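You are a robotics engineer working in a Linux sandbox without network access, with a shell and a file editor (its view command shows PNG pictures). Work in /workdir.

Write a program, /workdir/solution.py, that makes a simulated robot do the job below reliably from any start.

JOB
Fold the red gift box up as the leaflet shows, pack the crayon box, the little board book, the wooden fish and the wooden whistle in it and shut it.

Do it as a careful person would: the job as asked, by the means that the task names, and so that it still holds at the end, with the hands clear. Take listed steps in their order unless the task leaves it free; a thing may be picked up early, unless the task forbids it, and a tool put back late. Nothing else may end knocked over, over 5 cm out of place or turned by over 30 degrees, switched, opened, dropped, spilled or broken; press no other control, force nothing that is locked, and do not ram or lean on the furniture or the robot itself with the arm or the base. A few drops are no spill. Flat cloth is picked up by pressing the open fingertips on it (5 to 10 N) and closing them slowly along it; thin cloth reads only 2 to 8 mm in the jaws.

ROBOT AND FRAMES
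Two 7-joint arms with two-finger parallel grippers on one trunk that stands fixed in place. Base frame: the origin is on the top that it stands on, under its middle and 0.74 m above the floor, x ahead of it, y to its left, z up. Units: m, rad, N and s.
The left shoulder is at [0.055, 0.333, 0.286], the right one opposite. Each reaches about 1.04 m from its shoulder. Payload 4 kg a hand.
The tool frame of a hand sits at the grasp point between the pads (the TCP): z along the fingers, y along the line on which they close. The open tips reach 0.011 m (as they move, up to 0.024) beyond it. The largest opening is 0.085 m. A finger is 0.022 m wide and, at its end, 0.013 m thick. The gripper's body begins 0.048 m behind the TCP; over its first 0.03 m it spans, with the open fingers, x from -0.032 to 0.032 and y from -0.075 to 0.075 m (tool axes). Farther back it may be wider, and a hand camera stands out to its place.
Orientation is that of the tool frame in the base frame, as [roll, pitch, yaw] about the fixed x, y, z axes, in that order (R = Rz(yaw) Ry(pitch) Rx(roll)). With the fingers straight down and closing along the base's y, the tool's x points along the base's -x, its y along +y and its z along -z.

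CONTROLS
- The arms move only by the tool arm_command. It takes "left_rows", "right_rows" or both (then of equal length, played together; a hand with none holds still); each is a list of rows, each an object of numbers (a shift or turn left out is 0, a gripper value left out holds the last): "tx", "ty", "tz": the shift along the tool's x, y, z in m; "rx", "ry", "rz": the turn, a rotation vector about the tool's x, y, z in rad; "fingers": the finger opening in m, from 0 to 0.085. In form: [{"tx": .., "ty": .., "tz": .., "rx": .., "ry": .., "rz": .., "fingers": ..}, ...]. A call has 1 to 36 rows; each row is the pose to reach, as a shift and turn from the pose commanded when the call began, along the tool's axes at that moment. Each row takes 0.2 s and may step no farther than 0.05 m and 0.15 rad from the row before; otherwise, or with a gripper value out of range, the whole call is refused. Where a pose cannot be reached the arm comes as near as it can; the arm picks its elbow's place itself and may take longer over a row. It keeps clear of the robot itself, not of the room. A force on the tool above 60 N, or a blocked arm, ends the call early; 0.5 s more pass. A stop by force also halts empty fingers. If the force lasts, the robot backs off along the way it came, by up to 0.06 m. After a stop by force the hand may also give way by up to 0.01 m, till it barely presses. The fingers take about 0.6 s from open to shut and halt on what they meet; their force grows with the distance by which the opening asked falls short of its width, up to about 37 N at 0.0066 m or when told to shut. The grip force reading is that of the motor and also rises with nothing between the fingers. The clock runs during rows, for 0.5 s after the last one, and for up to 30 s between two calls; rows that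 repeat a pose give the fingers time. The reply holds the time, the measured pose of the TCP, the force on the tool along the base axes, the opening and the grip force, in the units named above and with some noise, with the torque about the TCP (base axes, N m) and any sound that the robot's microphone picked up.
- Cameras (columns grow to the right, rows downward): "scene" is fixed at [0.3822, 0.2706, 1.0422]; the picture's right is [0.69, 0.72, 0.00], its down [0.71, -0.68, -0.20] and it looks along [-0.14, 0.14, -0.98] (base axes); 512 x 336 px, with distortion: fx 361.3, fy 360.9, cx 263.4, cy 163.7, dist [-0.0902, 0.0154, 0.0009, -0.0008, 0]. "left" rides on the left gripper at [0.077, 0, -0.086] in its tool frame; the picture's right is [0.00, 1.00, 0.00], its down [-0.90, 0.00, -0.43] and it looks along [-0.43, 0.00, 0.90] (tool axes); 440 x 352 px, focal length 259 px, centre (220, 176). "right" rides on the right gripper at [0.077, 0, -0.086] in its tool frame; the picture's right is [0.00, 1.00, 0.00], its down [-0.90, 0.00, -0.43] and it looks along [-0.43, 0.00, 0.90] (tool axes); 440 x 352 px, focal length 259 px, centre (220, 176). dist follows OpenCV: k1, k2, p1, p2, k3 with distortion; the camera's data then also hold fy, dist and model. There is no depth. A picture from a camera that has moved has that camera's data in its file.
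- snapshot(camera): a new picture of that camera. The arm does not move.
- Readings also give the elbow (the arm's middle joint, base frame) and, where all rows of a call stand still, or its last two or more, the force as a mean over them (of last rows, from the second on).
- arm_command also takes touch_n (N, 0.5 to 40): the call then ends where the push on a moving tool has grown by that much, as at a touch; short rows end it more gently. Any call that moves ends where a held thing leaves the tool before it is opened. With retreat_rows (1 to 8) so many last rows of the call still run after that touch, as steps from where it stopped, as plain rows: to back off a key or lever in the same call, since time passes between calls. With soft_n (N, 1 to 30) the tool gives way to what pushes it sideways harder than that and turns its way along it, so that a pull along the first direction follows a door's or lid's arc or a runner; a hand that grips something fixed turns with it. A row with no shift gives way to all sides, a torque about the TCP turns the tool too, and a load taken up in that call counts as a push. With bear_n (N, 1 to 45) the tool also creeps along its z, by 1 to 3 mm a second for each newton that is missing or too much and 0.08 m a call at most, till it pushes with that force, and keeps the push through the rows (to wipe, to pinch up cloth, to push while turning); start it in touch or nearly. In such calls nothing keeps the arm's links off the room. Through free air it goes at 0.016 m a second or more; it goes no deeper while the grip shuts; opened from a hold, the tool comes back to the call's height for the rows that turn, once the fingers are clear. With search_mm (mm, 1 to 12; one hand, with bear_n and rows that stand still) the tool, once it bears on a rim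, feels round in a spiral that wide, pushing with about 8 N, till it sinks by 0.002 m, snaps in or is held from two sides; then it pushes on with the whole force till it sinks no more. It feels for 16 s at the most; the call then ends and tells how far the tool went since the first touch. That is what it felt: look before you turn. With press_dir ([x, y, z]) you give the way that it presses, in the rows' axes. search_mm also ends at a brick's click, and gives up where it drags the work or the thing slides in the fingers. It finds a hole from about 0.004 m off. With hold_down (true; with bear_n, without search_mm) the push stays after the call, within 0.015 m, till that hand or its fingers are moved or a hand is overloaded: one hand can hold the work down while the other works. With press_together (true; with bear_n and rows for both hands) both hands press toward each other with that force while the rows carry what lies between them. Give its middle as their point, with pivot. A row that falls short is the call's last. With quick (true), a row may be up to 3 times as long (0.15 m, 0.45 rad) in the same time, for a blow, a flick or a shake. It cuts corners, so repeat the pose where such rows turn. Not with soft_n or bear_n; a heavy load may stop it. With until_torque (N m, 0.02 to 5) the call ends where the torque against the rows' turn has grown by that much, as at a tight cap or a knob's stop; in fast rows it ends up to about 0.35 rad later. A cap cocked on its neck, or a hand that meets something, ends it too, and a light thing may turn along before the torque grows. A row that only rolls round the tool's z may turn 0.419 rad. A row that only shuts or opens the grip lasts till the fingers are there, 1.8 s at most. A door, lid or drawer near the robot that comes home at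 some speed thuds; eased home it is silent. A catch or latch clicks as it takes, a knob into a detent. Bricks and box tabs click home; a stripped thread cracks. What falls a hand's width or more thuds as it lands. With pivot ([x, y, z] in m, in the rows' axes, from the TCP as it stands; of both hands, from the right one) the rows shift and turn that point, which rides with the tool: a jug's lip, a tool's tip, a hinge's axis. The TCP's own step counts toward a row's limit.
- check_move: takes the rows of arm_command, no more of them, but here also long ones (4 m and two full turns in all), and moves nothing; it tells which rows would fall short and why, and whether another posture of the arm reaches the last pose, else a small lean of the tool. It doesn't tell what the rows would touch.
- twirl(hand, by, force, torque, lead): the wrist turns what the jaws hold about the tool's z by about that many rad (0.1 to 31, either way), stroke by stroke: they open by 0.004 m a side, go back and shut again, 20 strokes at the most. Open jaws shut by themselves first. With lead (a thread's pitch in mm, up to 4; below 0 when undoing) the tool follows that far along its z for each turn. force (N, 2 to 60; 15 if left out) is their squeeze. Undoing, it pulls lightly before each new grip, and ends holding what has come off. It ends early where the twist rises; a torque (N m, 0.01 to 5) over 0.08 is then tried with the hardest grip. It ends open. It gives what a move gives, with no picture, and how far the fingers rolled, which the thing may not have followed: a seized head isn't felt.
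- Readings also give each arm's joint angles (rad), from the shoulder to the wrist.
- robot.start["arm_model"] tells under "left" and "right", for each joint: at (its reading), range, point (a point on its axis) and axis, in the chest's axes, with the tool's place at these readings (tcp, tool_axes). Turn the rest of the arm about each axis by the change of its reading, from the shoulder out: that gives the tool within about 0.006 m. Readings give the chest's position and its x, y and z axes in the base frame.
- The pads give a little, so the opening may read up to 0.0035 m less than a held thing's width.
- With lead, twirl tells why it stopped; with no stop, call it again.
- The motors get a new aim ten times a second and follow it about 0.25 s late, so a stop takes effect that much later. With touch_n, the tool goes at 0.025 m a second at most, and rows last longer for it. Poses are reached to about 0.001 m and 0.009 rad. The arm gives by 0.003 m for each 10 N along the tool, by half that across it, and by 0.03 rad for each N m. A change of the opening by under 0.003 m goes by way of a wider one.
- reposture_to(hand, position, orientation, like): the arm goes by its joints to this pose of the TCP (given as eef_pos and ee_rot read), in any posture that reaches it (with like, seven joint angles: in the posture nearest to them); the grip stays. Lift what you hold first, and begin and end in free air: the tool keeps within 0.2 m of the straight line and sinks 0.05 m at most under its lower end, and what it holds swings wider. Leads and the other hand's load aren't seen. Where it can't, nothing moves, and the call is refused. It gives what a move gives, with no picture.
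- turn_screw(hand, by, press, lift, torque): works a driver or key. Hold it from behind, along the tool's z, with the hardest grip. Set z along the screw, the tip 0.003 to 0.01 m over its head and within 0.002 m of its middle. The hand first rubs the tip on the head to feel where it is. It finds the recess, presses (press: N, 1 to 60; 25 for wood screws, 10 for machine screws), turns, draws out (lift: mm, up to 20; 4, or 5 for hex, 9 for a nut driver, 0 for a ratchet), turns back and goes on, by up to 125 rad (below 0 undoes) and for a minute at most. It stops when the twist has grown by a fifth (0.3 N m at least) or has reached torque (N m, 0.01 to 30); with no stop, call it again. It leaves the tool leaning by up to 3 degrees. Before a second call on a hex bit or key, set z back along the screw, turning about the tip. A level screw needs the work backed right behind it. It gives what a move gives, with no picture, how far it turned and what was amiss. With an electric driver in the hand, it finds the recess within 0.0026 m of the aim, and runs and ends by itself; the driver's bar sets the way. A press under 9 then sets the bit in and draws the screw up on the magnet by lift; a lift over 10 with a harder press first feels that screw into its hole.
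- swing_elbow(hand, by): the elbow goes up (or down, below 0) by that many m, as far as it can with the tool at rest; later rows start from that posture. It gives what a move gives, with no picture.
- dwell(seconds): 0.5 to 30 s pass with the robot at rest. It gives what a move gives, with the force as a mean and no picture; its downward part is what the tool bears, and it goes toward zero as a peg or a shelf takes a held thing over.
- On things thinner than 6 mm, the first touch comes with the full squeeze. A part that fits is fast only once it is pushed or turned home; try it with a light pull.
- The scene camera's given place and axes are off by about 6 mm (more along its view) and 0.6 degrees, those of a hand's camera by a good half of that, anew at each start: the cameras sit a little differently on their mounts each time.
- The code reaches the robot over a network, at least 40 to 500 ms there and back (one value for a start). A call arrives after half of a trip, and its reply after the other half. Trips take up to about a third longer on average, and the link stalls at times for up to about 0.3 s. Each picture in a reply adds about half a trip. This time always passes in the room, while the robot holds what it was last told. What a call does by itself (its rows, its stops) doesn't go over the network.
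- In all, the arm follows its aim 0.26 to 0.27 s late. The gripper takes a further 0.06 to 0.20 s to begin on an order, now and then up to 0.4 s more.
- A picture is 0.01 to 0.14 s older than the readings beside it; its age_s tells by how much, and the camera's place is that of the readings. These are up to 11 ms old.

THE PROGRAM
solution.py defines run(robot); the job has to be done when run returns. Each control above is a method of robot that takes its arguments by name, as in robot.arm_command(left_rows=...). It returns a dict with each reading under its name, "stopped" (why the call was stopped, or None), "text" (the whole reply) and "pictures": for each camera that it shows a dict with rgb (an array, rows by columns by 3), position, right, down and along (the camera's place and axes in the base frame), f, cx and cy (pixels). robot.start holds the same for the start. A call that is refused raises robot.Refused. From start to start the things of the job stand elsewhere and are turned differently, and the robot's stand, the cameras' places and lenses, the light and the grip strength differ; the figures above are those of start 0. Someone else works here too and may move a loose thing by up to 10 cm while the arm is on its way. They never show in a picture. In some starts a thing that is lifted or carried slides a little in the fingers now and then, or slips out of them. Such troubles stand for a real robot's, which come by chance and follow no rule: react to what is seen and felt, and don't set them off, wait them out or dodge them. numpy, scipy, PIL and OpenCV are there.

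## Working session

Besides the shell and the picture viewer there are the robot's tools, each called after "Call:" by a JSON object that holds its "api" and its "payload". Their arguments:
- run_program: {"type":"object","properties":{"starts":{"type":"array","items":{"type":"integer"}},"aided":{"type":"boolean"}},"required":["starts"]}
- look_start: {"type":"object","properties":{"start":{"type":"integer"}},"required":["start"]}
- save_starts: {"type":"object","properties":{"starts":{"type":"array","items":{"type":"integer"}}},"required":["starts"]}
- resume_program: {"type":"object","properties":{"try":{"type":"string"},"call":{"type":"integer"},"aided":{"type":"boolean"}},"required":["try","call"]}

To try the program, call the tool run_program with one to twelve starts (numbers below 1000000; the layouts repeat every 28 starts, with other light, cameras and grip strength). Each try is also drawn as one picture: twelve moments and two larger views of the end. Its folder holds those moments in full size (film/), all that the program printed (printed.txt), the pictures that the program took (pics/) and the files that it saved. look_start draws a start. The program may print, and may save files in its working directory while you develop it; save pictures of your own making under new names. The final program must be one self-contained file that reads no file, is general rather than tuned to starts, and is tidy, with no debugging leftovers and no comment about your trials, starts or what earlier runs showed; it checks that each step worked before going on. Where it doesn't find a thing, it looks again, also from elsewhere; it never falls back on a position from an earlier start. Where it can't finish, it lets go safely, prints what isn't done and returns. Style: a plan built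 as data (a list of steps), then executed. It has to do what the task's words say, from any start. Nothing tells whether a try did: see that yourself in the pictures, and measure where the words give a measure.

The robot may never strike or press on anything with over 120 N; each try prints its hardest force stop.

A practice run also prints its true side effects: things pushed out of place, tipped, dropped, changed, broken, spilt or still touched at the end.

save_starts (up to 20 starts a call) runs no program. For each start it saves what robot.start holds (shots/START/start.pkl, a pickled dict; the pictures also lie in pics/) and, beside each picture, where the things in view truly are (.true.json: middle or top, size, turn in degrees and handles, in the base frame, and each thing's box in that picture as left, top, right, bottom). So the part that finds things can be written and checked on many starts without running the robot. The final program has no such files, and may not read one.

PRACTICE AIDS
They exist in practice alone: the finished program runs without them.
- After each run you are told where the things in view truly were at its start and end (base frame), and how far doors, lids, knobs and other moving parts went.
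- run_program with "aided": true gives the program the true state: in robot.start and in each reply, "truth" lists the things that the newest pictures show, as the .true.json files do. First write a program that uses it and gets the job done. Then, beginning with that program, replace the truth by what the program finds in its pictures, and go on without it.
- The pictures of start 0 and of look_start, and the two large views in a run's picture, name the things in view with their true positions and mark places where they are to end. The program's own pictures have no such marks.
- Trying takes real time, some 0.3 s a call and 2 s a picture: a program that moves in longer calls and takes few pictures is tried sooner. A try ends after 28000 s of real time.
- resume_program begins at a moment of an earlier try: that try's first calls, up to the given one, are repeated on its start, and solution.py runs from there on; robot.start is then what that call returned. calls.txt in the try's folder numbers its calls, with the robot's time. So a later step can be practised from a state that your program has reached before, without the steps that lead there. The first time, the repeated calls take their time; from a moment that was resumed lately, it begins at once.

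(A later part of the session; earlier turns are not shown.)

```bash
cd /workdir && cat parts/4_body.py parts/7_strokes.py
```

```text
# ------------------------------------------------------------------------------------------------ moving
class Body:
    """The two hands, moved along ways of poses in the base frame."""

    def __init__(self, robot):
        self.robot, self.last = robot, robot.start
        self.arm = {hand: Arm(robot.start, hand) for hand in HANDS}
        self.aim = {hand: self.pose(hand) for hand in HANDS}
        self.dice = np.random.default_rng(0)
        self.clicked = False

    def call(self, name, **arguments):
        try:
            reply = getattr(self.robot, name)(**arguments)
        except self.robot.Refused as refusal:
            raise Failed(f"{name} was refused: {refusal}")
        if "left_eef_pos" in reply:
            self.last = reply
        self.clicked |= "click" in reply["text"]
        return reply

    def pose(self, hand):
        R = Rotation.from_euler("xyz", self.last[hand + "_ee_rot"]).as_matrix()
        return Pose(vec(*self.last[hand + "_eef_pos"]), R, min(max(self.opening(hand), 0.0), OPEN))

    def force(self, hand):
        return vec(*self.last[hand + "_contact_force"])

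    def opening(self, hand):
        return self.last[hand + "_opening"]

    def balls(self, hand):
        return self.arm[hand].balls(*self.pose(hand)[:2], vec(*self.last[hand + "_elbow"]))

    def miss(self, hand, pose):
        now = self.pose(hand)
        return max(norm(now.p - pose.p), 0.1 * norm(rotvec(now.R.T @ pose.R)))

    def wait(self, seconds):
        self.call("dwell", seconds=float(seconds))

    def picture(self, hand):
        return self.call("snapshot", camera=hand)["pictures"][hand]

    def play(self, hand, poses, **options):
        """One call with a row for each pose. Gives why it was stopped, or None."""
        p, R, _ = self.aim[hand]
        names = ("tx", "ty", "tz", "rx", "ry", "rz", "fingers")
        rows = [dict(zip(names, map(float, [*(R.T @ (q - p)), *rotvec(R.T @ Q), opening]))) for q, Q, opening in poses]
        stopped = self.call("arm_command", **{hand + "_rows": rows}, **options)["stopped"]
        giving_way = norm(self.force(hand)) > 2.5 and self.miss(hand, poses[-1]) < 0.02 and not stopped and not options
        self.aim[hand] = poses[-1] if giving_way else opened(self.pose(hand), poses[-1].opening)
        return stopped

    def move(self, hand, way, step=0.045, carrying=False):
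        """Follow a way. The fingers leaving the card also stops a call; unless something is carried, go on then."""
        todo = densify([self.aim[hand], *way], step)
        for _ in range(30):
            todo = densify([self.aim[hand], todo[0]]) + todo[1:]
            part, todo = todo[:36], todo[36:]
            stopped = self.play(hand, part)
            if stopped and (carrying or "left the tool" not in stopped):
                raise Failed(f"the {hand} hand was stopped: {stopped}")
            if stopped:
                todo = part[int(np.argmin([self.miss(hand, pose) for pose in part])):] + todo
            if not todo:
                return
        raise Failed(f"the {hand} hand kept being stopped")

    def grip(self, hand, opening):
        """Gives the opening at which the fingers came to rest."""
        self.play(hand, [opened(self.aim[hand], opening)])
        return self.opening(hand)

    def feel(self, hand, pose):
        """Go toward a pose until something is touched. Gives where that was, or None."""
        touched = self.play(hand, densify([self.aim[hand], pose], 0.005)[:36], touch_n=4.0)
        return self.pose(hand) if touched else None

    def press(self, hand, pose, newtons):
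        """Set the fingertips down at a pose and keep them pressed there."""
        self.move(hand, [shifted(pose, 0.004 * Z)])
        self.move(hand, [shifted(pose, -0.002 * Z)] * 2, step=0.004)
        self.play(hand, [self.aim[hand]] * 4, bear_n=newtons, hold_down=True, press_dir=(pose.R.T @ -Z).tolist())
        if self.force(hand)[2] < 0.5 * newtons or self.miss(hand, pose) > 0.008:
            raise Failed("the holding hand did not come to bear on the card")

    def drag(self, hand, pose, by, depth):
        """Feel down onto a thing at about a pose, press in by a depth, draw the fingertips along and lift them."""
        self.move(hand, [raised(pose, 0.025)])
        touch = self.feel(hand, raised(pose, -0.006))
        if touch is None:
            raise Failed("there was nothing under the fingertips")
        down = raised(opened(touch, pose.opening), -depth)
        self.move(hand, [down, shifted(down, by)], 0.005)
        self.move(hand, [drawn_back(shifted(down, by), 0.08)])

    def route(self, hand, goal, room, carrying):
        """The best of many ways through the air to a pose, or None where all of them touch something."""
        arm, standing = self.arm[hand], self.balls(other(hand))
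        ends = np.array([arm.chart(self.aim[hand]), arm.chart(goal)])
        best = np.inf, None, False
        centre, t = ends, np.linspace(0, 1, 12, endpoint=False)[:, None]
        for spread in (0.15, 0.6, 1.2, 0.4, 0.2):
            chance = self.dice.random((80, 2, 2))
            vias = centre + spread * self.dice.normal(size=(80, 2, 6)) * (0.1, 0.1, 0.4, 0.05, 0.2, 0.04)
            if centre is ends:
                vias[..., :2] *= 1 - min(spread, 1) * chance[..., :1]
                vias[..., 5] = np.maximum(ends[:, 5], 0.38 * chance[:, :1, 1])
                vias[0] = ends
            corners = np.concatenate([np.tile(ends[0], (80, 1, 1)), vias, np.tile(ends[1], (80, 1, 1))], 1)
            lines = corners[:, :-1, None] + np.diff(corners, axis=1)[:, :, None] * t
            P, R = arm.charted(np.concatenate([lines.reshape(80, -1, 6), corners[:, -1:]], 1))
            slack, balls = arm.along(P, R)
            free = np.minimum.reduce([gap(balls, standing) - 0.005, arm.from_trunk(balls), room.clearance(balls)])
            near_ends = [free[:, [k]] + 0.3 * norm(balls - balls[:, [k]]) for k in (0, -1)]
            tight = np.maximum(np.minimum(0.04, np.minimum(*near_ends)) - free, 0).max((1, 2))
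            strained = np.maximum(np.minimum(0.5, slack[:, [0, -1]].min()) - slack, 0).max(1)
            cost = norm(np.diff(balls[:, :, [0, 1, 12]], axis=1)).mean(-1).sum(1) + 25 * tight + strained
            if carrying:
                cost += 10 * np.maximum(0.07 - room.inside(P), 0).mean(1) + P[..., 2].max(1)
            safe = (free > np.minimum(free[:, [0, -1]].min(1, keepdims=True), 0.004) - 0.004).all((1, 2))
            safe &= slack.min(1) > min(0.05, slack[:, [0, -1]].min()) - 0.01
            safe &= (P[..., 2].min(1) > ends[:, 5].min() - 0.004) | (not carrying)
            k = np.argmin(cost + 10 * ~safe)
            if cost[k] + 10 * ~safe[k] < best[0]:
                best = cost[k] + 10 * ~safe[k], [Pose(p, Q, goal.opening) for p, Q in zip(P[k], R[k])], safe[k]
                chosen, easy = vias[k], safe[k] and tight[k] < 0.004 and strained[k] < 0.1 and not carrying
            if easy:
                break
            centre = chosen if spread != 0.15 and (best[2] or spread > 1) else ends
        return best[1] if best[2] else None

    def raise_elbow(self, hand):
        """The elbow strays to the side as the arm moves; the ways are planned with it on top."""
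        top = self.arm[hand].posture(*self.pose(hand)[:2])[1]
        if norm(top - self.last[hand + "_elbow"]) > 0.055:
            self.call("swing_elbow", hand=hand, by=float(top[2] - self.last[hand + "_elbow"][2] + 0.02))

    def travel(self, hand, goal, room, carrying=False):
        if self.miss(hand, goal) > 0.004:
            self.raise_elbow(hand)
            way = self.route(hand, goal, room, carrying)
            if way is None:
                raise Failed(f"no free way for the {hand} hand")
            self.move(hand, thinned(way, 0.025, 0.09)[1:], carrying=carrying)
            self.raise_elbow(hand)
        if self.miss(hand, goal) > 0.003 or self.aim[hand].opening != goal.opening:
            self.move(hand, [goal], carrying=carrying)
        if self.miss(hand, goal) > 0.005:
            raise Failed(f"the {hand} hand did not get to its place")


# ------------------------------------------------------------------------------------------------ strokes
# A stroke is a list of moves of the working hand, in the box's frame. Creases spring back, so each is bent well past
# its place and held there. A way of doing a fold offers several holds for the other hand and several variants of
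# each stroke; which of them suit the arms depends on where the box lies.
Move = namedtuple("Move", "verb way amount")
Method = namedtuple("Method", "holds strokes")
NIP = Move("nip", [], None)
HOLD = Move("hold", [], None)
LID_HINGE, LID_LENGTH = vec(0, 0.062, 0.0605), 0.114


def go(way, step=0.045):
    return Move("go", way, step)


def stay(seconds):
    return Move("stay", [], seconds)


def poses_of(stroke):
    return [pose for move in stroke for pose in move.way]


def blend(x, xs, *tables):
    return [np.interp(x, xs, table) for table in tables]


def pinch_hold(u, camera, lean=0, down=0.0, height=0.034):
    """The front wall in the jaws. Unless told otherwise, the fingertips stay above the packed toys."""
    pose = opened(tips(vec(u, -0.059, height), tool(camera * X, np.sign(u) * X, lean)), 0.034)
    return Move("pinch", [drawn_back(pose, 0.11), pose], down)


def pinch_holds(side, spots, **more):
    return [pinch_hold(-side * u, camera, lean, **more) for camera in SIDES for u, lean in spots]


def press_hold(point, camera_side, toward, lean, newtons):
    """The open fingertips pressed on flat card."""
    pose = tips(point + (THICK + 0.011 * sin(lean)) * Z, tool(camera_side, toward, lean), 0.06)
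    return Move("press", [raised(pose, 0.12), pose], newtons)


def beside(crease, out, camera, far, high, lean=0.0):
    """The shut fingertips' inner edge so far out from a crease and so high."""
    return tips(crease + far * out + high * Z, tool(camera * out, out, lean), edge=-camera)


def behind(hinge, out, fold, radius, angle, R, half_width=0.00625):
    """The shut fingertips on the back of a panel that has turned by an angle from one direction toward another."""
    push = fold * cos(angle) - out * sin(angle)
    standoff = 0.0015 + abs(0.011 * R[:, 0] @ push) + abs(half_width * R[:, 1] @ push)
    return tips(hinge + radius * (out * cos(angle) + fold * sin(angle)) - standoff * push, R)


def liftings(crease, out, camera, length, preload):
    """Two ways to raise a flat flap to 60 degrees: from underneath where it overhangs the table, or by pressing on its edge."""
    def at(far, high, lean=30):
        return beside(crease, out, camera, far, high, lean)

    under, pressed, clear = length - 0.012, length - preload, length + 0.012
    return [[go([at(clear, 0.11), at(clear, 0.02)]), Move("dip", [at(clear, -0.026), at(under, -0.024)], None),
             go([at(under * cos(a), under * sin(a)) for a in range(0, 61, 10)], 0.02)],
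            [go([at(clear, 0.09, 0), at(clear, 0.03, 0)]), Move("lower", [at(clear, 0.0015, 0)], None),
             go([at(clear, -0.0005, 0), at(pressed, -0.0005, 0)], 0.004),
             go([at((pressed - a * 4e-5) * cos(a), pressed * sin(a), np.interp(a, [0, 40, 70], [0, 8, 30])) for a in range(5, 61, 5)], 0.02)]]


def bent_over(crease, out, radius, angle, lean, camera=1):
    return beside(crease, out, camera, radius * cos(angle) + 0.0015 * sin(angle), radius * sin(angle) + 0.0015 * (1 - cos(angle)), lean)


def front_wall(u):
    """Lift the edge by pressing on it till it stays off the table, do so again from lower down, and push the wall far over."""
    crease = vec(u, -0.059, 0)

    def stroke(camera, lean):
        def way(*spots):
            return [beside(crease, -Y, camera, *spot) for spot in spots]

        def lift(*angles):
            return way((0.068, -0.001), *[(0.0475 * cos(a), 0.061 * sin(a) - 0.001) for a in angles])

        over = [bent_over(crease, -Y, 0.047, a, np.interp(a, [90, 150], [8, lean]), camera) for a in range(90, 151, 10)]
        return [go(way((0.068, 0.09), (0.068, 0.03))), Move("lower", way((0.068, 0.0015)), None),
                go(lift(0, 5, 10, 20, 27) + way((0.064, 0.026), (0.068, 0.015)), 0.004),
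                go(lift(0, 5, 10, 20, 35) + way((0.03, 0.038), (0.015, 0.043), (0.0015, 0.047, 8)), 0.004),
                go(over[1:]), stay(25), go(over[::-1] + way((0.02, 0.05), (0.02, 0.11)))]

    holds = [press_hold(vec(u, 0.035 + 0.035 * abs(cos(a)), 0), camera * heading(a), heading(a), lean, 38)
             for a in range(0, 181, 30) for camera in SIDES for lean in (0, 15, 30)]
    return Method(holds, [[stroke(1, 20), stroke(1, 32), stroke(-1, 32)]])


def back_wall(side):
    """Lift the lid by the edge of its tuck flap, slide down its back and push the wall far over."""
    crease, middle = vec(side * 0.05, 0.059, 0), vec(0, 0.059, 0)
    lift = [beside(crease, Y, 1, 0.2 * cos(a), 0.2 * sin(a), np.interp(a, [70, 120], [32, 10])) for a in range(70, 121, 10)]
    over = [bent_over(middle, Y, r, a, 10) for r, a in ((0.1, 116), (0.048, 116), (0.048, 126), (0.048, 140), (0.048, 154))]
    away = [beside(middle, Y, 1, far, high, 25) for far, high in ((0.03, 0.05), (0.08, 0.08), (0.1, 0.15))]
    strokes = [[*lifting, go(lift + over), stay(30), go(over[:0:-1] + away)] for lifting in liftings(crease, Y, 1, 0.2263, 0.0035)]
    holds = [press_hold(vec(side * 0.185, 0, 0), camera * side * X, side * X, lean, 30) for camera, lean in ((1, 15), (-1, 28))]
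    return Method(holds, [strokes])


def ears(side):
    """Push the back ear and the front ear of one side round toward each other."""
    def sideways(angle):
        return heading(angle) * vec(side, 1, 1)

    def back(a):
        camera, lean, toward = blend(a, [-25, 0, 30, 60, 90, 120, 155], [-25, -30, -40, -60, -80, -90, -90],
                                     [40, 35, 30, 24, 19, 19, 22], [-25, -35, -55, -80, -90, -90, -90])
        R = tool(sideways(camera), sideways(toward), lean)
        return behind(vec(side * 0.095, 0.059, 0.03), side * X, -Y, np.interp(a, [0, 60], [0.049, 0.04]), a, R)

    def front(a):
        return behind(vec(side * 0.095, -0.059, 0.042), side * X, Y, 0.036, a, tool(-Y), 0.014)

    def stroke(way):
        start, end = shifted(way[0], vec(side * 0.03, 0, 0.01)), shifted(way[7], vec(side * 0.03, 0, 0.02))
        return [go([raised(start, 0.05), start] + way), stay(10), go(way[:6:-1] + [end, raised(end, 0.04)])]

    return Method(pinch_holds(side, [(0.06, 0), (0.06, 10)], height=0.024),
                  [[stroke([back(a) for a in np.linspace(-38, 155, 13)])], [stroke([front(a) for a in np.linspace(-35, 155, 13)])]])


def side_wall(side, first):
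    """Lift the side flap, push its inner wall over the ears, roll it down in the jaws, and slide or press its tabs home.

    Till the first of these walls holds it, the back wall sags under the lid's weight, and is pushed upright beforehand.
    """
    crease, out = vec(side * 0.0982, 0, 0), side * X

    def jaws(*spans):
        return [tips(vec(side * (inner + outer) / 2, -0.015, z), tool(-Y), outer - inner) for inner, outer, z in spans]

    def stroke(camera, lifting):
        way = [beside(crease, out, camera, 0.102 * cos(a), 0.102 * sin(a), 30) for a in (70, 80)]
        way += [behind(vec(side * 0.095, 0, 0.06), out, Z, 0.042, a, tool(camera * out, out, np.interp(a, [90, 150], [22, 0])))
                for a in range(95, 171, 15)]
        return [*lifting, go(way, 0.02),
                go(jaws(*[(0.06, outer, 0.076) for outer in (0.06, 0.077, 0.094, 0.111, 0.128)], (0.06, 0.128, 0.056)), 0.008),
                go(jaws((0.06, 0.114, 0.055), (0.06, 0.1005, 0.054), (0.058, 0.1005, 0.046), (0.06, 0.1005, 0.034), (0.064, 0.1005, 0.022), (0.07, 0.1005, 0.014),
                        (0.077, 0.1, 0.012), (0.084, 0.1, 0.012)), 0.004),
                go(jaws((0.0945, 0.0955, 0.012))), stay(3), go(jaws((0.0915, 0.0985, 0.012))),
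                Move("click", jaws((0.0915, 0.0985, 0.002), (0.087, 0.103, 0.012), (0.0945, 0.0955, 0.016), (0.0945, 0.0955, 0.002)), 0.003),
                go(jaws((0.08, 0.11, 0.012))), go(jaws((0.08, 0.11, 0.085))),
                Move("click", jaws(*[(0.09, 0.09, z) for z in (0.085, 0.066, 0.06, 0.057, 0.054)]), 0.003), go(jaws((0.08, 0.11, 0.1)))]

    def righting(camera):
        way = [tips(vec(side * 0.125, v, z), tool(camera * out, out, 8)) for v, z in ((0.14, 0.24), (0.14, 0.135), (0.1, 0.135), (0.062, 0.135))]
        return [go(way[:3]), go(way[3:], 0.008), stay(1), go([way[2]], 0.004), go([shifted(way[2], 0.06 * out)])]

    rolls = [stroke(camera, lifting) for camera in SIDES for lifting in liftings(crease, out, camera, 0.1231, 0.0045)]
    return Method(pinch_holds(side, [(0.06, 0), (0.06, 10)], down=0.002, height=0.024), [[righting(camera) for camera in SIDES]] * first + [rolls])


def twisting(way, keep):
    """Nip a flap from above, turn it along a way and let go part of the way back."""
    start, end = opened(way[0], 0.04), opened(way[keep], 0.04)
    return [go([drawn_back(start, 0.06), start]), NIP, go(way), go(way[:keep - 1:-1]), go([end]), go([drawn_back(end, 0.05)])]


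def wing(side):
    """Break the wing's crease by a twist, then squeeze the wing flat on the lid with the jaws from the side."""
    def twist(pitch):
        hinge, turns = vec(side * 0.087, 0.06, 0.136), turn(Z, -side * np.linspace(0, 100, 11))
        return [tips(hinge + T @ vec(side * 0.031, 0, 0), T @ tool(side * X, side * X, pitch)) for T in turns]

    def jaws(*spots):
        R = tool(-side * X, side * X, 45)
        return [tips(vec(side * (0.087 + out), 0.062 + front + opening / 2, z), R, opening, 1) for out, front, z, opening in spots]

    inward = jaws((0.07, -0.018, 0.15, 0.045), (0.05, -0.018, 0.112, 0.045), (0.028, -0.024, 0.112, 0.045), (0.012, -0.033, 0.112, 0.045),
                  (-0.006, -0.034, 0.112, 0.045), (-0.018, -0.027, 0.112, 0.033), (-0.024, -0.016, 0.112, 0.019),
                  (-0.024, -0.0075, 0.112, 0.009))
    outward = jaws((-0.02, -0.062, 0.112, 0.075), (0.05, -0.062, 0.16, 0.075))
    squeezes = [[go(flip(inward), 0.008), stay(8), go(flip(outward))] for flip in (list, spun)]
    return Method(pinch_holds(side, [(0.025, 10), (0.025, 20), (0.04, 10)], down=0.0015),
                  [[twisting(twist(15), 7), twisting(spun(twist(30)), 7)], squeezes])


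def on_lid(u, lid, radius):
    """A point on the outer face of the lid when it has swung forward by an angle."""
    return vec(u, np.interp(lid, [0, 30], [0.063, 0.0585]), LID_HINGE[2]) + turn(X, lid) @ vec(0, 0.0015, radius)


def on_tuck(u, lid, tuck, depth):
    return on_lid(u, lid, LID_LENGTH) - turn(X, lid) @ vec(0, 0.0015, 0) + turn(X, lid + tuck) @ vec(0, 0.0015, depth)


def spanning(camera, rear, front, opening):
    """Open jaws with one fingertip at each point."""
    lean = np.degrees(np.arctan2(rear[2] - front[2], rear[1] - front[1]))
    return tips((rear + front) / 2, tool(camera * X, -Y, lean), opening)


def astride(u, camera, lid, tuck, depth, opening):
    """Open jaws over the ridge between the lid and its tuck flap: one fingertip on each."""
    front, foot, up = on_tuck(u, lid, tuck, depth), on_lid(u, lid, 0), turn(X, lid) @ Z
    radius = (front - foot) @ up
    radius -= np.sqrt(max(opening ** 2 - norm(front - foot - radius * up) ** 2, 0))
    return spanning(camera, foot + radius * up, front, opening)


def pushing_tuck(u, camera, angles):
    return [tips(on_tuck(u, -6, tuck, 0.034) + 0.018 * Y, tool(camera * X), 0.036) for tuck in angles]


def tuck_flap(side):
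    """Break the tuck flap's crease by a twist, then bend it down between the open fingertips."""
    def twist(camera, lean):
        turns = [(turn(X, 2 - 13 * t), turn(X, 2 + 65 * t)) for t in np.linspace(0, 1, 9)]
        return [tips(LID_HINGE + side * 0.035 * X + LID_LENGTH * lid @ Z + 0.018 * tuck @ Z, tuck @ tool(camera * X, X, side * lean))
                for lid, tuck in turns]

    def bend(camera):
        way = pushing_tuck(side * 0.03, camera, (20, 40, 60, 80, 95))
        deep = [astride(side * 0.03, camera, -4, tuck, depth, 0.036) for tuck, depth in ((112, 0.0345), (120, 0.0335))]
        return [go([raised(way[0], 0.04)] + way + deep, 0.008), stay(5), go([way[3], way[2], raised(way[2], 0.05)], 0.01)]

    return Method(pinch_holds(side, [(0.06, 0), (0.06, 10)], down=0.0015),
                  [[twisting(twist(camera, lean), 5) for camera in SIDES for lean in (0, 25)], [bend(camera) for camera in SIDES]])


def lid():
    """Swing the lid down with its tuck flap kept bent, so that it enters the box, while the other hand backs the box."""
    def stroke(camera):
        take = pushing_tuck(0, camera, (60, 80, 95))
        take += [astride(0, camera, angle, 112, 0.0345, 0.036) for angle in (-4, 0, 12, 24)]
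        swing = [astride(0, camera, *spot) for spot in ((30, 112, 0.036, 0.042), (42, 113, 0.035, 0.05), (52, 114, 0.034, 0.05),
                                                        (60, 114, 0.033, 0.05), (66, 113, 0.032, 0.05), (72, 110, 0.03, 0.05))]
        shut = [spanning(camera, on_lid(0, angle, 0.064), on_lid(0, angle, 0.064) - opening * turn(X, dip) @ Y, opening)
                for angle, opening, dip in ((73, 0.062, 5), (74, 0.075, 0), (80, 0.075, 0), (85, 0.075, 0), (90, 0.075, 0), (93, 0.075, 0))]
        return [go([raised(take[0], 0.04)] + take, 0.008), HOLD, go(swing, 0.008), go(shut[:1], 0.008), go(shut[1:2], 0.008),
                go(shut[2:], 0.005), stay(10), go([raised(shut[-1], 0.01)], 0.005), go([raised(shut[-1])])]

    stop = tips(vec(0, 0.061, 0.045), tool(Y, Y, 40), 0.06, -1)
    return Method([Move("stop", [shifted(stop, vec(0, 0.06, 0.02)), stop], None)], [[stroke(camera) for camera in SIDES]])


Slot = namedtuple("Slot", "u v yaws lean")
SLOTS = {"crayon box": Slot(-0.052, 0.006, [-90], 15), "board book": Slot(0.005, 0.02, [-90], 15),
         "wooden fish": Slot(0.057, 0.022, [-90], 15), "wooden whistle": Slot(0.027, -0.03, [0, 180], 0)}
TOY_BOUNDS = vec(-0.0755, -0.0425), vec(0.0755, 0.0555)  # within these the toys leave room for the fingers and the flaps
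Grasp = namedtuple("Grasp", "name turn")


def grasps(name):
    square = np.ptp(TOYS[name].outline[:, 0]) < TOYS[name].width + 0.005
    return [Grasp(name, angle) for angle in range(0, 360, 90 if square else 180)]


def grasp_way(grasp):
    """From above to the grip on a toy, in the toy's frame."""
    width, R = TOYS[grasp.name].width, turn(Z, grasp.turn) @ tool(X, X, SLOTS[grasp.name].lean)
    pose = opened(tips(0.01 * Z, R, width), min(width + 0.024, OPEN))
    return [drawn_back(pose, 0.1), pose]


def slot_ways(grasp):
    """The ways from above the box to a toy just over its floor, where the knuckles still clear the walls."""
    slot, outline, ways = SLOTS[grasp.name], TOYS[grasp.name].outline, []
    for yaw in slot.yaws:
        middle = turn(Z, yaw - grasp.turn) @ (outline.min(0) + outline.max(0)) / 2
        pose = raised(Place(slot.u - middle[0], slot.v - middle[1], yaw - grasp.turn).pose(grasp_way(grasp)[1]), THICK + 0.006)
        ways.append([raised(pose, 0.085), pose])
    return ways


def slot_shifts(name, packed):
    """Where a toy may go, as shifts from its slot: on the floor if the packed toys leave it room, and on top of them."""
    slot = SLOTS[name]
    middle, half = vec(slot.u, slot.v), np.abs(turn(Z, slot.yaws[0]) @ np.ptp(TOYS[name].outline, axis=0))[:2] / 2
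    shifts = grid((-0.012, -0.012), (0.0125, 0.0125), 0.001).reshape(-1, 3)
    spots = middle + shifts[:, :2]
    taken = np.concatenate([[X], *(toy_points(*toy) for toy in packed.items())])[:, :2]
    room = norm(np.maximum(np.abs(taken - spots[:, None]) - half, 0)).min(1)
    room[((spots - half < TOY_BOUNDS[0]) | (spots + half > TOY_BOUNDS[1])).any(1)] = -1
    best = np.argmax(np.minimum(room, 0.005) - 0.15 * norm(shifts))
    on_top = vec(-0.036 - slot.u, np.clip(slot.v, -0.012, 0.006) - slot.v, TOY_HEIGHT)
    return [shifts[best]] * int(room[best] > 0.001) + [on_top] * bool(packed)


def on_toy(toward, camera, lean):
    """From above to the shut fingertips on a toy's top."""
    pose = tips(TOY_HEIGHT * Z, tool(camera * toward, toward, lean), edge=camera)
    return [drawn_back(pose, 0.08), pose]
```

```bash
cd /workdir && cat parts/8_planner.py parts/6_room.py parts/3_arm.py
```

```text
# ------------------------------------------------------------------------------------------------ planning
NEVER = 100.0  # the cost of what cannot be done
POST_RADIUS = 0.055
CAMERA, SIGHT = vec(0.077, 0, -0.086), vec(-sin(16.5), 0, cos(16.5))  # the line of sight passes well above the fingers
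SLIDE_GRIPS = [(hand, pinch_hold(u, camera)) for hand in HANDS for u in (0.035, -0.035) for camera in SIDES]
DRAG_GRIPS = [(hand, press_hold(0 * Z, heading(a), heading(a), lean, None)) for hand in HANDS for a in range(0, 360, 60) for lean in (0, 25)]
Folding = namedtuple("Folding", "worker hold strokes")
Packing = namedtuple("Packing", "hand grasp way")


def penalty(value, least, wanted):
    """Nothing from the value wanted up, 1 at the least that will do, and more than NEVER below that."""
    lack = np.maximum(wanted - value, 0) / (wanted - least)
    return NEVER * (lack > 1) + np.minimum(lack, 3) ** 2


def bit_by_bit(rate, places):
    """A rating of many places, worked out for a part of them at a time. Each part begins with the first place."""
    return np.concatenate([rate(np.r_[places[:1], part])[1:] for part in np.array_split(places, 1 + len(places) // 1000)])


def amid(obstacles, balls):
    """The cost of how near an arm, but for its fingers, comes to some points and to the table."""
    distance = np.minimum(obstacles.query(balls[:, :, 3:], distance_upper_bound=0.1)[0], balls[:, :, 3:, 2])
    return penalty((distance - RADII[3:]).min((1, 2)), -0.003, 0.02)


def view(height, lean, distance):
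    """The pose that shows a point at some height over a frame's middle, from the frame's +x side."""
    R = tool(X, X, lean)
    return Pose(height * Z - R @ (distance * SIGHT + CAMERA), R, OPEN)


def all_round(point, step=15):
    return np.array([(point[0], point[1], yaw) for yaw in range(-180, 180, step)])


class Planner:
    """Rates ways for the arms and places for the box. Places come as arrays (n, 3) of x, y and yaw."""

    def __init__(self, arm, room):
        self.arm, self.room = arm, room

    def effort(self, hand, places, way):
        """How ill a way suits an arm at each place of the way's frame, and the arm's balls along it."""
        P, R = way_at_places(places, thinned(way, 0.03, 0.25))
        slack, balls = self.arm[hand].along(P, R)
        free = np.minimum(self.arm[hand].from_trunk(balls), self.room.from_others(balls) - RADII)
        return penalty(slack.min(1), 0.08, 0.5) + penalty(free.min((1, 2)), 0.004, 0.04), balls

    def work(self, hand, places, way):
        """The same for a way at the box, where the fingers should keep off the toys on the table."""
        cost, balls = self.effort(hand, places, way)
        return cost + 3 * (1 - self.room.from_toys(balls[:, :, :3]).min((1, 2)) / 0.06) ** 2, balls

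    def lying(self, places, states):
        """How ill the card lies at each place while its creases go through some states. The first place will do."""
        def judged(value, least, wanted):
            return penalty(value, min(least, value[0] - 0.002) if len(states) == 1 else least, wanted)

        local = np.concatenate([card_points(angles)[::2] for angles in states])
        points, first = at_places(places, local), len(local) // len(states)
        weight = at_places(places, np.array([card_points(angles, rims=False).mean(0) for angles in states] + [0 * Z]))
        standing = np.concatenate([points[:, local[:, 2] > 0.008, :2], points[:, :1, :2] + 9], 1)
        from_posts = np.min([norm(standing - post[:2]).min(1) for post in self.room.posts], 0) - POST_RADIUS
        overhang = np.maximum(-self.room.inside(points[:, :first]), 0).max(1)
        return (judged(self.room.inside(weight).min(1), 0.035, 0.09) + judged(from_posts, 0.0, 0.03) + 2 * overhang
                + judged(self.room.from_others(points).min(1), 0.008, 0.04)
                + judged(self.room.from_toys(np.maximum(points[:, :first], (-9, -9, TOY_HEIGHT))).min(1), 0.012, 0.05))

    def folding(self, places, methods):
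        """At each place, the cost of the best way of doing a fold, and that way."""
        best, choices = np.full(len(places), np.inf), [None] * len(places)
        for method in methods:
            for worker in HANDS:
                strokes = [[self.stroke(worker, places, stroke) for stroke in variants] for variants in method.strokes]
                for hold in method.holds:
                    cost, holding = self.work(other(worker), places, hold.way)
                    cost += penalty(self.room.inside(at_places(places, hold.way[-1].p[None]))[:, 0], 0.0, 0.04)
                    picks = []
                    for variants in strokes:
                        costs = np.array([cost + alone for alone, _ in variants])
                        for together, (_, balls) in zip(costs, variants):
                            fit = together < np.minimum(best, NEVER)
                            together[fit] += penalty(gap(balls[fit], holding[fit, -1:]).min((1, 2)), 0.011, 0.03)
                        cost = costs.min(0)
                        picks.append(costs.argmin(0))
                    for k in np.flatnonzero(cost < best):
                        best[k] = cost[k]
                        choices[k] = Folding(worker, hold, [variants[pick[k]] for variants, pick in zip(method.strokes, picks)])
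        return best, choices

    def stroke(self, hand, places, stroke):
        """The cost of a stroke, and the arm's balls along that part of it during which the other hand holds."""
        cost, balls = self.work(hand, places, poses_of(stroke))
        for k, move in enumerate(stroke):
            if move.verb == "lower":
                cost += 1.0
            if move.verb == "dip":
                cost += penalty(-self.room.inside(at_places(places, finger_ends(move.way[-1]))).max(1), 0.012, 0.035)
            if move.verb == "hold":
                balls = self.effort(hand, places, stroke[k - 1].way[-1:] + poses_of(stroke[k:]))[1]
        return cost, balls

    def taking(self, places, name, obstacles):
        """For each hand and grasp, the cost of taking up a toy at each of some places, amid obstacles."""
        costs = {}
        for grasp in grasps(name):
            way = grasp_way(grasp)
            p, R, opening = way[1]
            fingers = np.array([p + R @ vec(x, side * (opening / 2 + 0.005), reach(opening) - 0.006) for x in (-0.006, 0.006) for side in SIDES])
            for hand in HANDS:
                cost, balls = self.effort(hand, places, way)
                cost += penalty(obstacles.query(at_places(places, fingers))[0].min(1), 0.007, 0.02)
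                costs[hand, grasp] = cost + amid(obstacles, balls)
        return costs

    def drawing(self, toy, name, obstacles):
        """The best way to draw a toy by its top to where it is easily taken up: the cost, hand, way and shift."""
        shifts = np.array([[length * heading(a) for length in np.arange(0, 0.31, 0.03)] for a in range(0, 360, 20)])
        places = (toy.numbers + shifts).reshape(-1, 3)
        points = at_places(places, rim(TOYS[name].outline, 0.015)[0] + 0.008 * Z)
        from_posts = norm(points[:, :, None] - self.room.posts).min((1, 2)) - POST_RADIUS
        track = sum(penalty(value, min(least, value[0] - 0.004), wanted) for value, least, wanted in (
            (self.room.inside(points).min(1), 0.02, 0.05), (from_posts, 0, 0.02), (self.room.from_others(points).min(1), 0.01, 0.04),
            (obstacles.query(points)[0].min(1), 0.004, 0.025)))
        ending = np.min(list(self.taking(places, name, obstacles).values()), 0).reshape(shifts.shape[:2]) + norm(shifts)
        options = []
        for way in (on_toy(heading(a), camera, lean) for a in range(0, 360, 30) for camera in SIDES for lean in (10, 25, 40, 52)):
            for hand in HANDS:
                cost, balls = self.effort(hand, places, way)
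                cost += track + amid(obstacles, balls)
                cost = (np.maximum.accumulate(cost.reshape(ending.shape), 1) * 0.5 + 2 * ending)[:, 1:]
                options.append((cost.min(), hand, toy.way(way), shifts[:, 1:].reshape(-1, 3)[cost.argmin()]))
        return min(options, key=lambda option: option[0])

    def packing(self, places, takings):
        """At each place of the box, the cost of the best way of putting a toy in, and that way."""
        best, choices = np.full(len(places), np.inf), [None] * len(places)
        for (hand, grasp), taking in takings.items():
            for way in slot_ways(grasp):
                cost = taking + self.effort(hand, places, way)[0]
                for k in np.flatnonzero(cost < best):
                    best[k], choices[k] = cost[k], Packing(hand, grasp, way)
        return best, choices

    def setting_aside(self, name, takings, obstacles, track):
        """The cost of the best way of moving a toy to a bare part of the table away from a track, and that way."""
        spots = self.room.points[::3, ::3].reshape(-1, 3)
        from_track = track.query(spots)[0]
        free = np.minimum.reduce([self.room.inside(spots) - 0.015, self.room.from_others(spots), obstacles.query(spots)[0], from_track - 0.02])
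        cramped = penalty(free, 0.055, 0.085) + penalty(from_track, 0, 0.3) + NEVER * (norm(spots) > 0.9)
        roomy = np.argsort(cramped)[:80]
        places = np.concatenate([all_round(spot, 30) for spot in spots[roomy]])
        options = []
        for (hand, grasp), cost in self.taking(places, name, obstacles).items():
            cost += takings[hand, grasp] + np.repeat(cramped[roomy], 12)
            options.append((cost.min(), Packing(hand, grasp, Place(*places[cost.argmin()]).way(grasp_way(grasp)))))
        return min(options, key=lambda option: option[0])

    def viewpoint(self, target, poses, hands, dislike):
        """The hand and the pose from which a point on the table is best seen. dislike rates the sides seen from."""
        options, places = [], all_round(target)
        for pose in poses:
            sight = at_places(places, np.linspace(0, 1, 8)[:, None] * (pose.p + pose.R @ CAMERA))
            hidden = np.maximum(0.18 - norm(sight[:, :, None, :2] - self.room.posts[:, :2]).min((1, 2)), 0) / 0.09
            for hand in hands:
                cost = self.effort(hand, places, [pose])[0] + hidden ** 2 + dislike(places[:, 2])
                options.append((cost.min(), hand, Place(*places[cost.argmin()]).pose(pose)))
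        cost, hand, pose = min(options, key=lambda option: option[0])
        if cost > NEVER:
            raise Failed("no hand can look there")
        return hand, pose

    def resting(self, hand, now, avoid):
        """A pose high over the table, near the present one, in which an arm keeps away from the other's balls."""
        places, options = all_round(self.arm[hand].shoulder), []
        for far in (0.24, 0.32, 0.42):
            pose = Pose(vec(far, 0, 0.34), tool(X), now.opening)
            cost, balls = self.effort(hand, places, [pose])
            cost += 3 * penalty(gap(balls, avoid).min((1, 2)), -0.2, 0.08) ** 0.5 + 0.3 * norm(balls[:, 0, 0] - now.p)
            cost += 0.5 * (1 - cos(places[:, 2]))
            options.append((cost.min(), Place(*places[cost.argmin()]).pose(pose)))
        return min(options, key=lambda option: option[0])[1]

    def destination(self, place, angles, states, rate):
        """Where the box is best brought for a step: the cost of the step there, and the legs of the way, if there is one.

        Each leg is a hand, its hold and places. The box is slid by its front wall; flat card is dragged and not turned.
        """
        x, y, yaw = place.numbers
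        grips, turns = (SLIDE_GRIPS, np.arange(0, 360, 10)) if angles.get("front", 0) > 60 else (DRAG_GRIPS, vec(0))
        xs, ys = (at + 0.025 * np.arange(np.floor((low - at) / 0.025), (high - at) / 0.025 + 1)
                  for at, low, high in ((x, min(x, 0.1), max(x, 0.55)), (y, min(y, -0.5), max(y, 0.6))))
        lattice = np.stack(np.meshgrid(xs, ys, yaw + turns, indexing="ij"), -1)
        order = np.argsort(norm(lattice - place.numbers).ravel())
        order = order[(self.room.inside(lattice.reshape(-1, 3)[order] * (1, 1, 0)) > 0.03) | (order == order[0])]
        lying = bit_by_bit(lambda part: self.lying(part, [angles]), lattice.reshape(-1, 3)[order])
        order, lying = order[lying < NEVER], lying[lying < NEVER]
        places, count = lattice.reshape(-1, 3)[order], len(order)
        graph = self.slide_graph(grips, np.unravel_index(order, lattice.shape[:3]), lattice.shape[:3], places, lying)
        costs, before = dijkstra(graph, indices=0, return_predecessors=True)
        bound = costs[:count] + lying
        best, goal = NEVER, None
        for part in np.array_split(np.argsort(bound), 1 + count // 250):
            part = part[bound[part] < best]
            if len(part):
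                total = costs[part] + self.lying(places[part], states)
                part, total = part[total < best], total[total < best]
            if len(part):
                total += rate(places[part])[0]
                best, goal = min((best, goal), (total.min(), part[total.argmin()]), key=lambda pair: pair[0])
        if goal is None:
            return NEVER, None
        legs, best = [], best - costs[goal]
        while goal != 0:
            if goal < count:
                legs.insert(0, (*grips[before[goal] // count - 1], []))
            else:
                legs[0][2].insert(0, Place(*places[goal % count]))
            goal = before[goal]
        return best, legs

    def slide_graph(self, grips, cells, shape, places, lying):
        """Nodes for the box at each place: free, and then in each of the grips. Edges for gripping and for sliding."""
        count = len(places)
        number = np.full(np.add(shape, (1, 1, 0)), -1)
        number[cells] = np.arange(count)
        edges = []
        for layer, (hand, hold) in enumerate(grips, 1):
            cost = bit_by_bit(lambda part: self.work(hand, part, hold.way)[0], places) + lying
            here = np.flatnonzero(cost < NEVER)
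            edges += [(here, here + layer * count, (0.15 if hold.verb == "pinch" else 0.3) + 0.1 * cost[here]),
                      (here + layer * count, here, np.full(len(here), 1e-6))]
            for step in np.indices((3, 3, 3)).reshape(3, -1).T - 1:
                there = number[cells[0][here] + step[0], cells[1][here] + step[1], (cells[2][here] + step[2]) % shape[2]]
                free = (there >= 0) & (cost[there] < NEVER) & step.any() & (abs(step[2]) < shape[2])
                edges.append((here[free] + layer * count, there[free] + layer * count, 0.012 * norm(step) * (1 + 3 * cost[there[free]])))
        tails, heads, lengths = (np.concatenate(column) for column in zip(*edges))
        return csr_matrix((lengths, (tails, heads)), shape=((len(grips) + 1) * count,) * 2)


# ------------------------------------------------------------------------------------------------ the room
TABLE_DEPTH = 0.70  # from the table's free side to the side along the wall
TALL = 0.28  # whatever else stands on the table is taken to be this high
CELL = 0.01


class Room:
    """The table, the wall behind it, what else stands on it, and the things of the job."""

    def __init__(self, posts):
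        self.posts, self.points = posts, grid((-0.6, -1.3), (1.1, 1.3), CELL)
        self.sides, self.things, self.toys, self.toy_middles = [], None, None, []
        self.apart = np.zeros(self.points.shape[:2])

    def outline_table(self, pictures):
        """The table's sides as (outward normal, distance): those where the floor shows, and the far one."""
        floor = share(pictures, self.points, [picture.floor for picture in pictures])[0] > 0.35
        plain = share(pictures, self.points, [picture.plain for picture in pictures])[0] > 0.5
        brink = floor & morph(plain & ~floor, cv2.MORPH_DILATE, 2) & morph(~floor, cv2.MORPH_DILATE, 1)
        slope = unit(np.stack(np.gradient(ndimage.gaussian_filter(1.0 * floor - plain, 2)), -1))[brink]

        def longest(angles, depth):
            best = 0, None, None
            for angle in angles:
                out = heading(angle)
                at = np.sort(self.points[brink][slope @ out[:2] > 0.8] @ out)
                at = at[(at > (self.posts @ out).max() + 0.02) & (at < (self.posts @ out).min() + depth)]
                votes = np.searchsorted(at, at + 1.5 * CELL) - np.arange(len(at))
                if len(at) and votes.max() > best[0]:
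                    best = votes.max(), angle, at[np.argmax(votes)]
            return best

        votes, angle, distance = longest(np.arange(0, 360, 0.5), TABLE_DEPTH)
        if votes < 25:
            raise Failed("the table's edge was not seen")
        self.sides = [(heading(angle + 180), TABLE_DEPTH - distance), (heading(angle), distance)]
        ends = [longest([angle + side], np.inf) for side in (90, -90)]
        self.sides += [(heading(angle), distance) for votes, angle, distance in ends if votes > 15]

    def widen(self, point):
        """The table was met at a point: move out any side that was taken to pass inside it."""
        self.sides = [(out, max(distance, point @ out + 0.01)) for out, distance in self.sides]

    def find_others(self, pictures, ours):
        """Mark where the table is not seen to be bare, except at the points of the job's own things."""
        plain, views = share(pictures, self.points, [picture.plain for picture in pictures])
        from_posts = norm(self.points[:, :, None] - self.posts).min(-1)
        bare = (plain > 0.5) | (from_posts < 0.075) | (views == 0) & (from_posts < 0.16) | (self.inside(self.points) < 0.025)
        bare |= cKDTree(ours[:, :2]).query(self.points[..., :2], distance_upper_bound=0.03)[0] < 0.025
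        blobs, _ = ndimage.label(~bare, np.ones((3, 3)))
        others = morph(~bare & (np.bincount(blobs.ravel()) > 5)[blobs], cv2.MORPH_CLOSE, 4)
        self.apart = CELL * ndimage.distance_transform_edt(~others)

    def put(self, card, toys):
        """Note where the points of the card and of the toys on the table now are."""
        self.things, self.toys = cKDTree(np.concatenate([card, *toys])), cKDTree(np.concatenate([[9 * Z], *toys]))
        self.toy_middles = [toy.mean(0) for toy in toys]

    def from_toys(self, points):
        """How far points are from the toys on the table, up to 0.06."""
        distance, near = np.full(points.shape[:-1], 0.06), np.zeros(points.shape[:-1], bool)
        for middle in self.toy_middles:
            near |= norm(points - middle) < 0.11
        distance[near] = np.minimum(self.toys.query(points[near], distance_upper_bound=0.06)[0], 0.06)
        return distance

    def inside(self, points):
        """How far points lie inside the table's outline."""
        return np.min([distance - points @ out for out, distance in self.sides], 0)

    def from_others(self, points):
        """How far points are from the wall and from whatever is no part of the job."""
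        cells = (points[..., :2] - self.points[0, 0, :2]) / CELL
        level = ndimage.map_coordinates(self.apart, cells.reshape(-1, 2).T, order=1, mode="nearest").reshape(cells.shape[:-1])
        distance = np.hypot(level, np.maximum(points[..., 2] - TALL, 0))
        return np.minimum(distance, self.sides[0][1] - points @ self.sides[0][0]) if self.sides else distance

    def clearance(self, balls):
        """How far each ball of an arm is from the table and all that is on it."""
        distance = np.minimum(self.from_others(balls), balls[..., 2])
        if self.things is not None:
            low = balls[..., 2] < self.things.maxes[2] + 0.1
            distance[low] = np.minimum(distance[low], self.things.query(balls[low], distance_upper_bound=0.1)[0])
        return distance - RADII


# ------------------------------------------------------------------------------------------------ the arms
UPPER_ARM, FOREARM, WRIST = 0.421, 0.3144, 0.3095
BASE_RADIUS = 0.052
HAND_BALLS = np.array([  # tool x, y, z and radius
    [0, 0, -0.005, 0.026], [0, 0.05, -0.02, 0.02], [0, -0.05, -0.02, 0.02], [0, 0.055, -0.055, 0.024],
    [0, -0.055, -0.055, 0.024], [0, 0.055, -0.085, 0.024], [0, -0.055, -0.085, 0.024], [0, 0, -0.075, 0.04],
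    [0, 0, -0.12, 0.045], [0, 0, -0.17, 0.046], [0, 0, -0.22, 0.046], [0, 0, -0.27, 0.05], [0.077, 0, -0.1, 0.026],
    [0.06, 0.025, -0.165, 0.025], [0.06, -0.025, -0.165, 0.025], [-0.042, 0, -0.105, 0.026]])
FORE_BALLS, UPPER_BALLS = np.linspace(0, 1, 6), vec(0.85, 0.65, 0.45, 0.25)
RADII = np.r_[HAND_BALLS[:, 3], np.full(len(FORE_BALLS) + len(UPPER_BALLS), 0.056)]
OUTER = len(HAND_BALLS) + 3  # the balls of the hand, the wrist and half of the forearm


class Arm:
    """One arm with its elbow up: what it reaches and where its links then are."""

    def __init__(self, start, hand):
        model, chest = start["arm_model"][hand], np.array(start["chest axes"]).T
        foot, shoulder = (chest @ point + start["chest position"] for point in model["point"][:2])
        self.shoulder = vec(foot[0], foot[1], shoulder[2])
        self.limit = np.array(model["range"])[:, 1]

    def posture(self, P, R):
        """Joint angles (rad), elbow and wrist for tool poses P (..., 3) and R (..., 3, 3)."""
        wrist = P - WRIST * R[..., 2]
        d, along = norm(wrist - self.shoulder), unit(wrist - self.shoulder)
        side = unit(np.cross(Z, along))
        c = np.clip((UPPER_ARM ** 2 + d ** 2 - FOREARM ** 2) / (2 * UPPER_ARM * d), -1, 1)[..., None]
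        upper = c * along + np.sqrt(1 - c ** 2) * np.cross(along, side)
        elbow = self.shoulder + UPPER_ARM * upper
        fore, ahead = unit(wrist - elbow), np.cross(side, Z)
        M = np.stack([np.cross(side, fore), side, fore], -2) @ R
        bend = (d ** 2 - UPPER_ARM ** 2 - FOREARM ** 2) / (2 * UPPER_ARM * FOREARM)
        joints = [np.arctan2(ahead[..., 1], ahead[..., 0]), np.arctan2((upper * ahead).sum(-1), upper[..., 2]), 0 * d,
                  np.arccos(np.clip(bend, -1, 1)), np.arctan2(M[..., 1, 2], M[..., 0, 2]),
                  np.arccos(np.clip(M[..., 2, 2], -1, 1)), np.arctan2(M[..., 2, 1], M[..., 2, 0])]
        return np.stack(joints, -1), elbow, wrist

    def balls(self, P, R, elbow):
        """The centres (..., n, 3) of the balls that cover the hand and the links."""
        wrist = P - WRIST * R[..., 2]
        links = [wrist + (elbow - wrist) * t for t in FORE_BALLS]
        links += [self.shoulder + (elbow - self.shoulder) * t for t in UPPER_BALLS]
        hand = P[..., None, :] + HAND_BALLS[:, :3] @ np.swapaxes(R, -1, -2)
        return np.concatenate([hand, np.stack(links, -2)], -2)

    def along(self, P, R):
        """At each pose of ways (..., n, 3): the slack (rad) to joint limits and singular postures, and the balls."""
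        joints, elbow, _ = self.posture(P, R)
        slack = np.minimum((self.limit - np.abs(joints)).min(-1), np.minimum(joints[..., 3] - 0.3, joints[..., 5] - 0.1))
        jump = np.abs(np.diff(joints, axis=-2, prepend=joints[..., :1, :])).max(-1)
        return np.where(jump > 3.2, -1.0, slack), self.balls(P, R, elbow)

    def from_trunk(self, balls):
        """How far each ball is from the pillar and from the bases of the arms."""
        def post(x, y, radius):
            return norm(balls[..., :2] - (x, y)) - RADII - radius
        own = post(*self.shoulder[:2], BASE_RADIUS)
        own[..., OUTER:] = np.inf
        pillar = post(0, 0, np.interp(balls[..., 2], [0.15, 0.22], [0.05, 0.022]))
        return np.minimum.reduce([own, pillar, post(self.shoulder[0], -self.shoulder[1], BASE_RADIUS)])

    def chart(self, pose):
        """Six numbers in which straight lines suit the arm: the lean, the roll, and the wrist's place round the base."""
        joints, _, wrist = self.posture(pose.p, pose.R)
        local = matrix(-joints[0] * Z) @ pose.R
        lean = unit(np.cross(-Z, local[:, 2])) * np.arccos(np.clip(-local[2, 2], -1, 1))
        camera = matrix(-lean) @ local[:, 0]
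        roll = np.arctan2(camera[1], camera[0])
        roll += 2 * np.pi * np.round((joints[6] - roll) / (2 * np.pi))
        return vec(lean[0], lean[1], roll, norm((wrist - self.shoulder)[:2]), joints[0], pose.p[2])

    def charted(self, chart):
        """The tool poses for numbers (..., 6) of the chart."""
        swing = matrix(chart[..., 4:5] * Z)
        R = swing @ matrix(chart[..., :3] * vec(1, 1, 0)) @ matrix(chart[..., 2:3] * Z) @ tool(X)
        P = self.shoulder + chart[..., 3:4] * swing[..., 0] + WRIST * R[..., 2]
        P[..., 2] = chart[..., 5]
        return P, R


def gap(a, b):
    """How far each ball (..., n, 3) of one arm is from the other arm's."""
    square = (a ** 2).sum(-1)[..., :, None] + (b ** 2).sum(-1)[..., None, :] - 2 * a @ np.swapaxes(b, -1, -2)
    return (np.sqrt(np.maximum(square, 0)) - RADII).min(-1) - RADII
```

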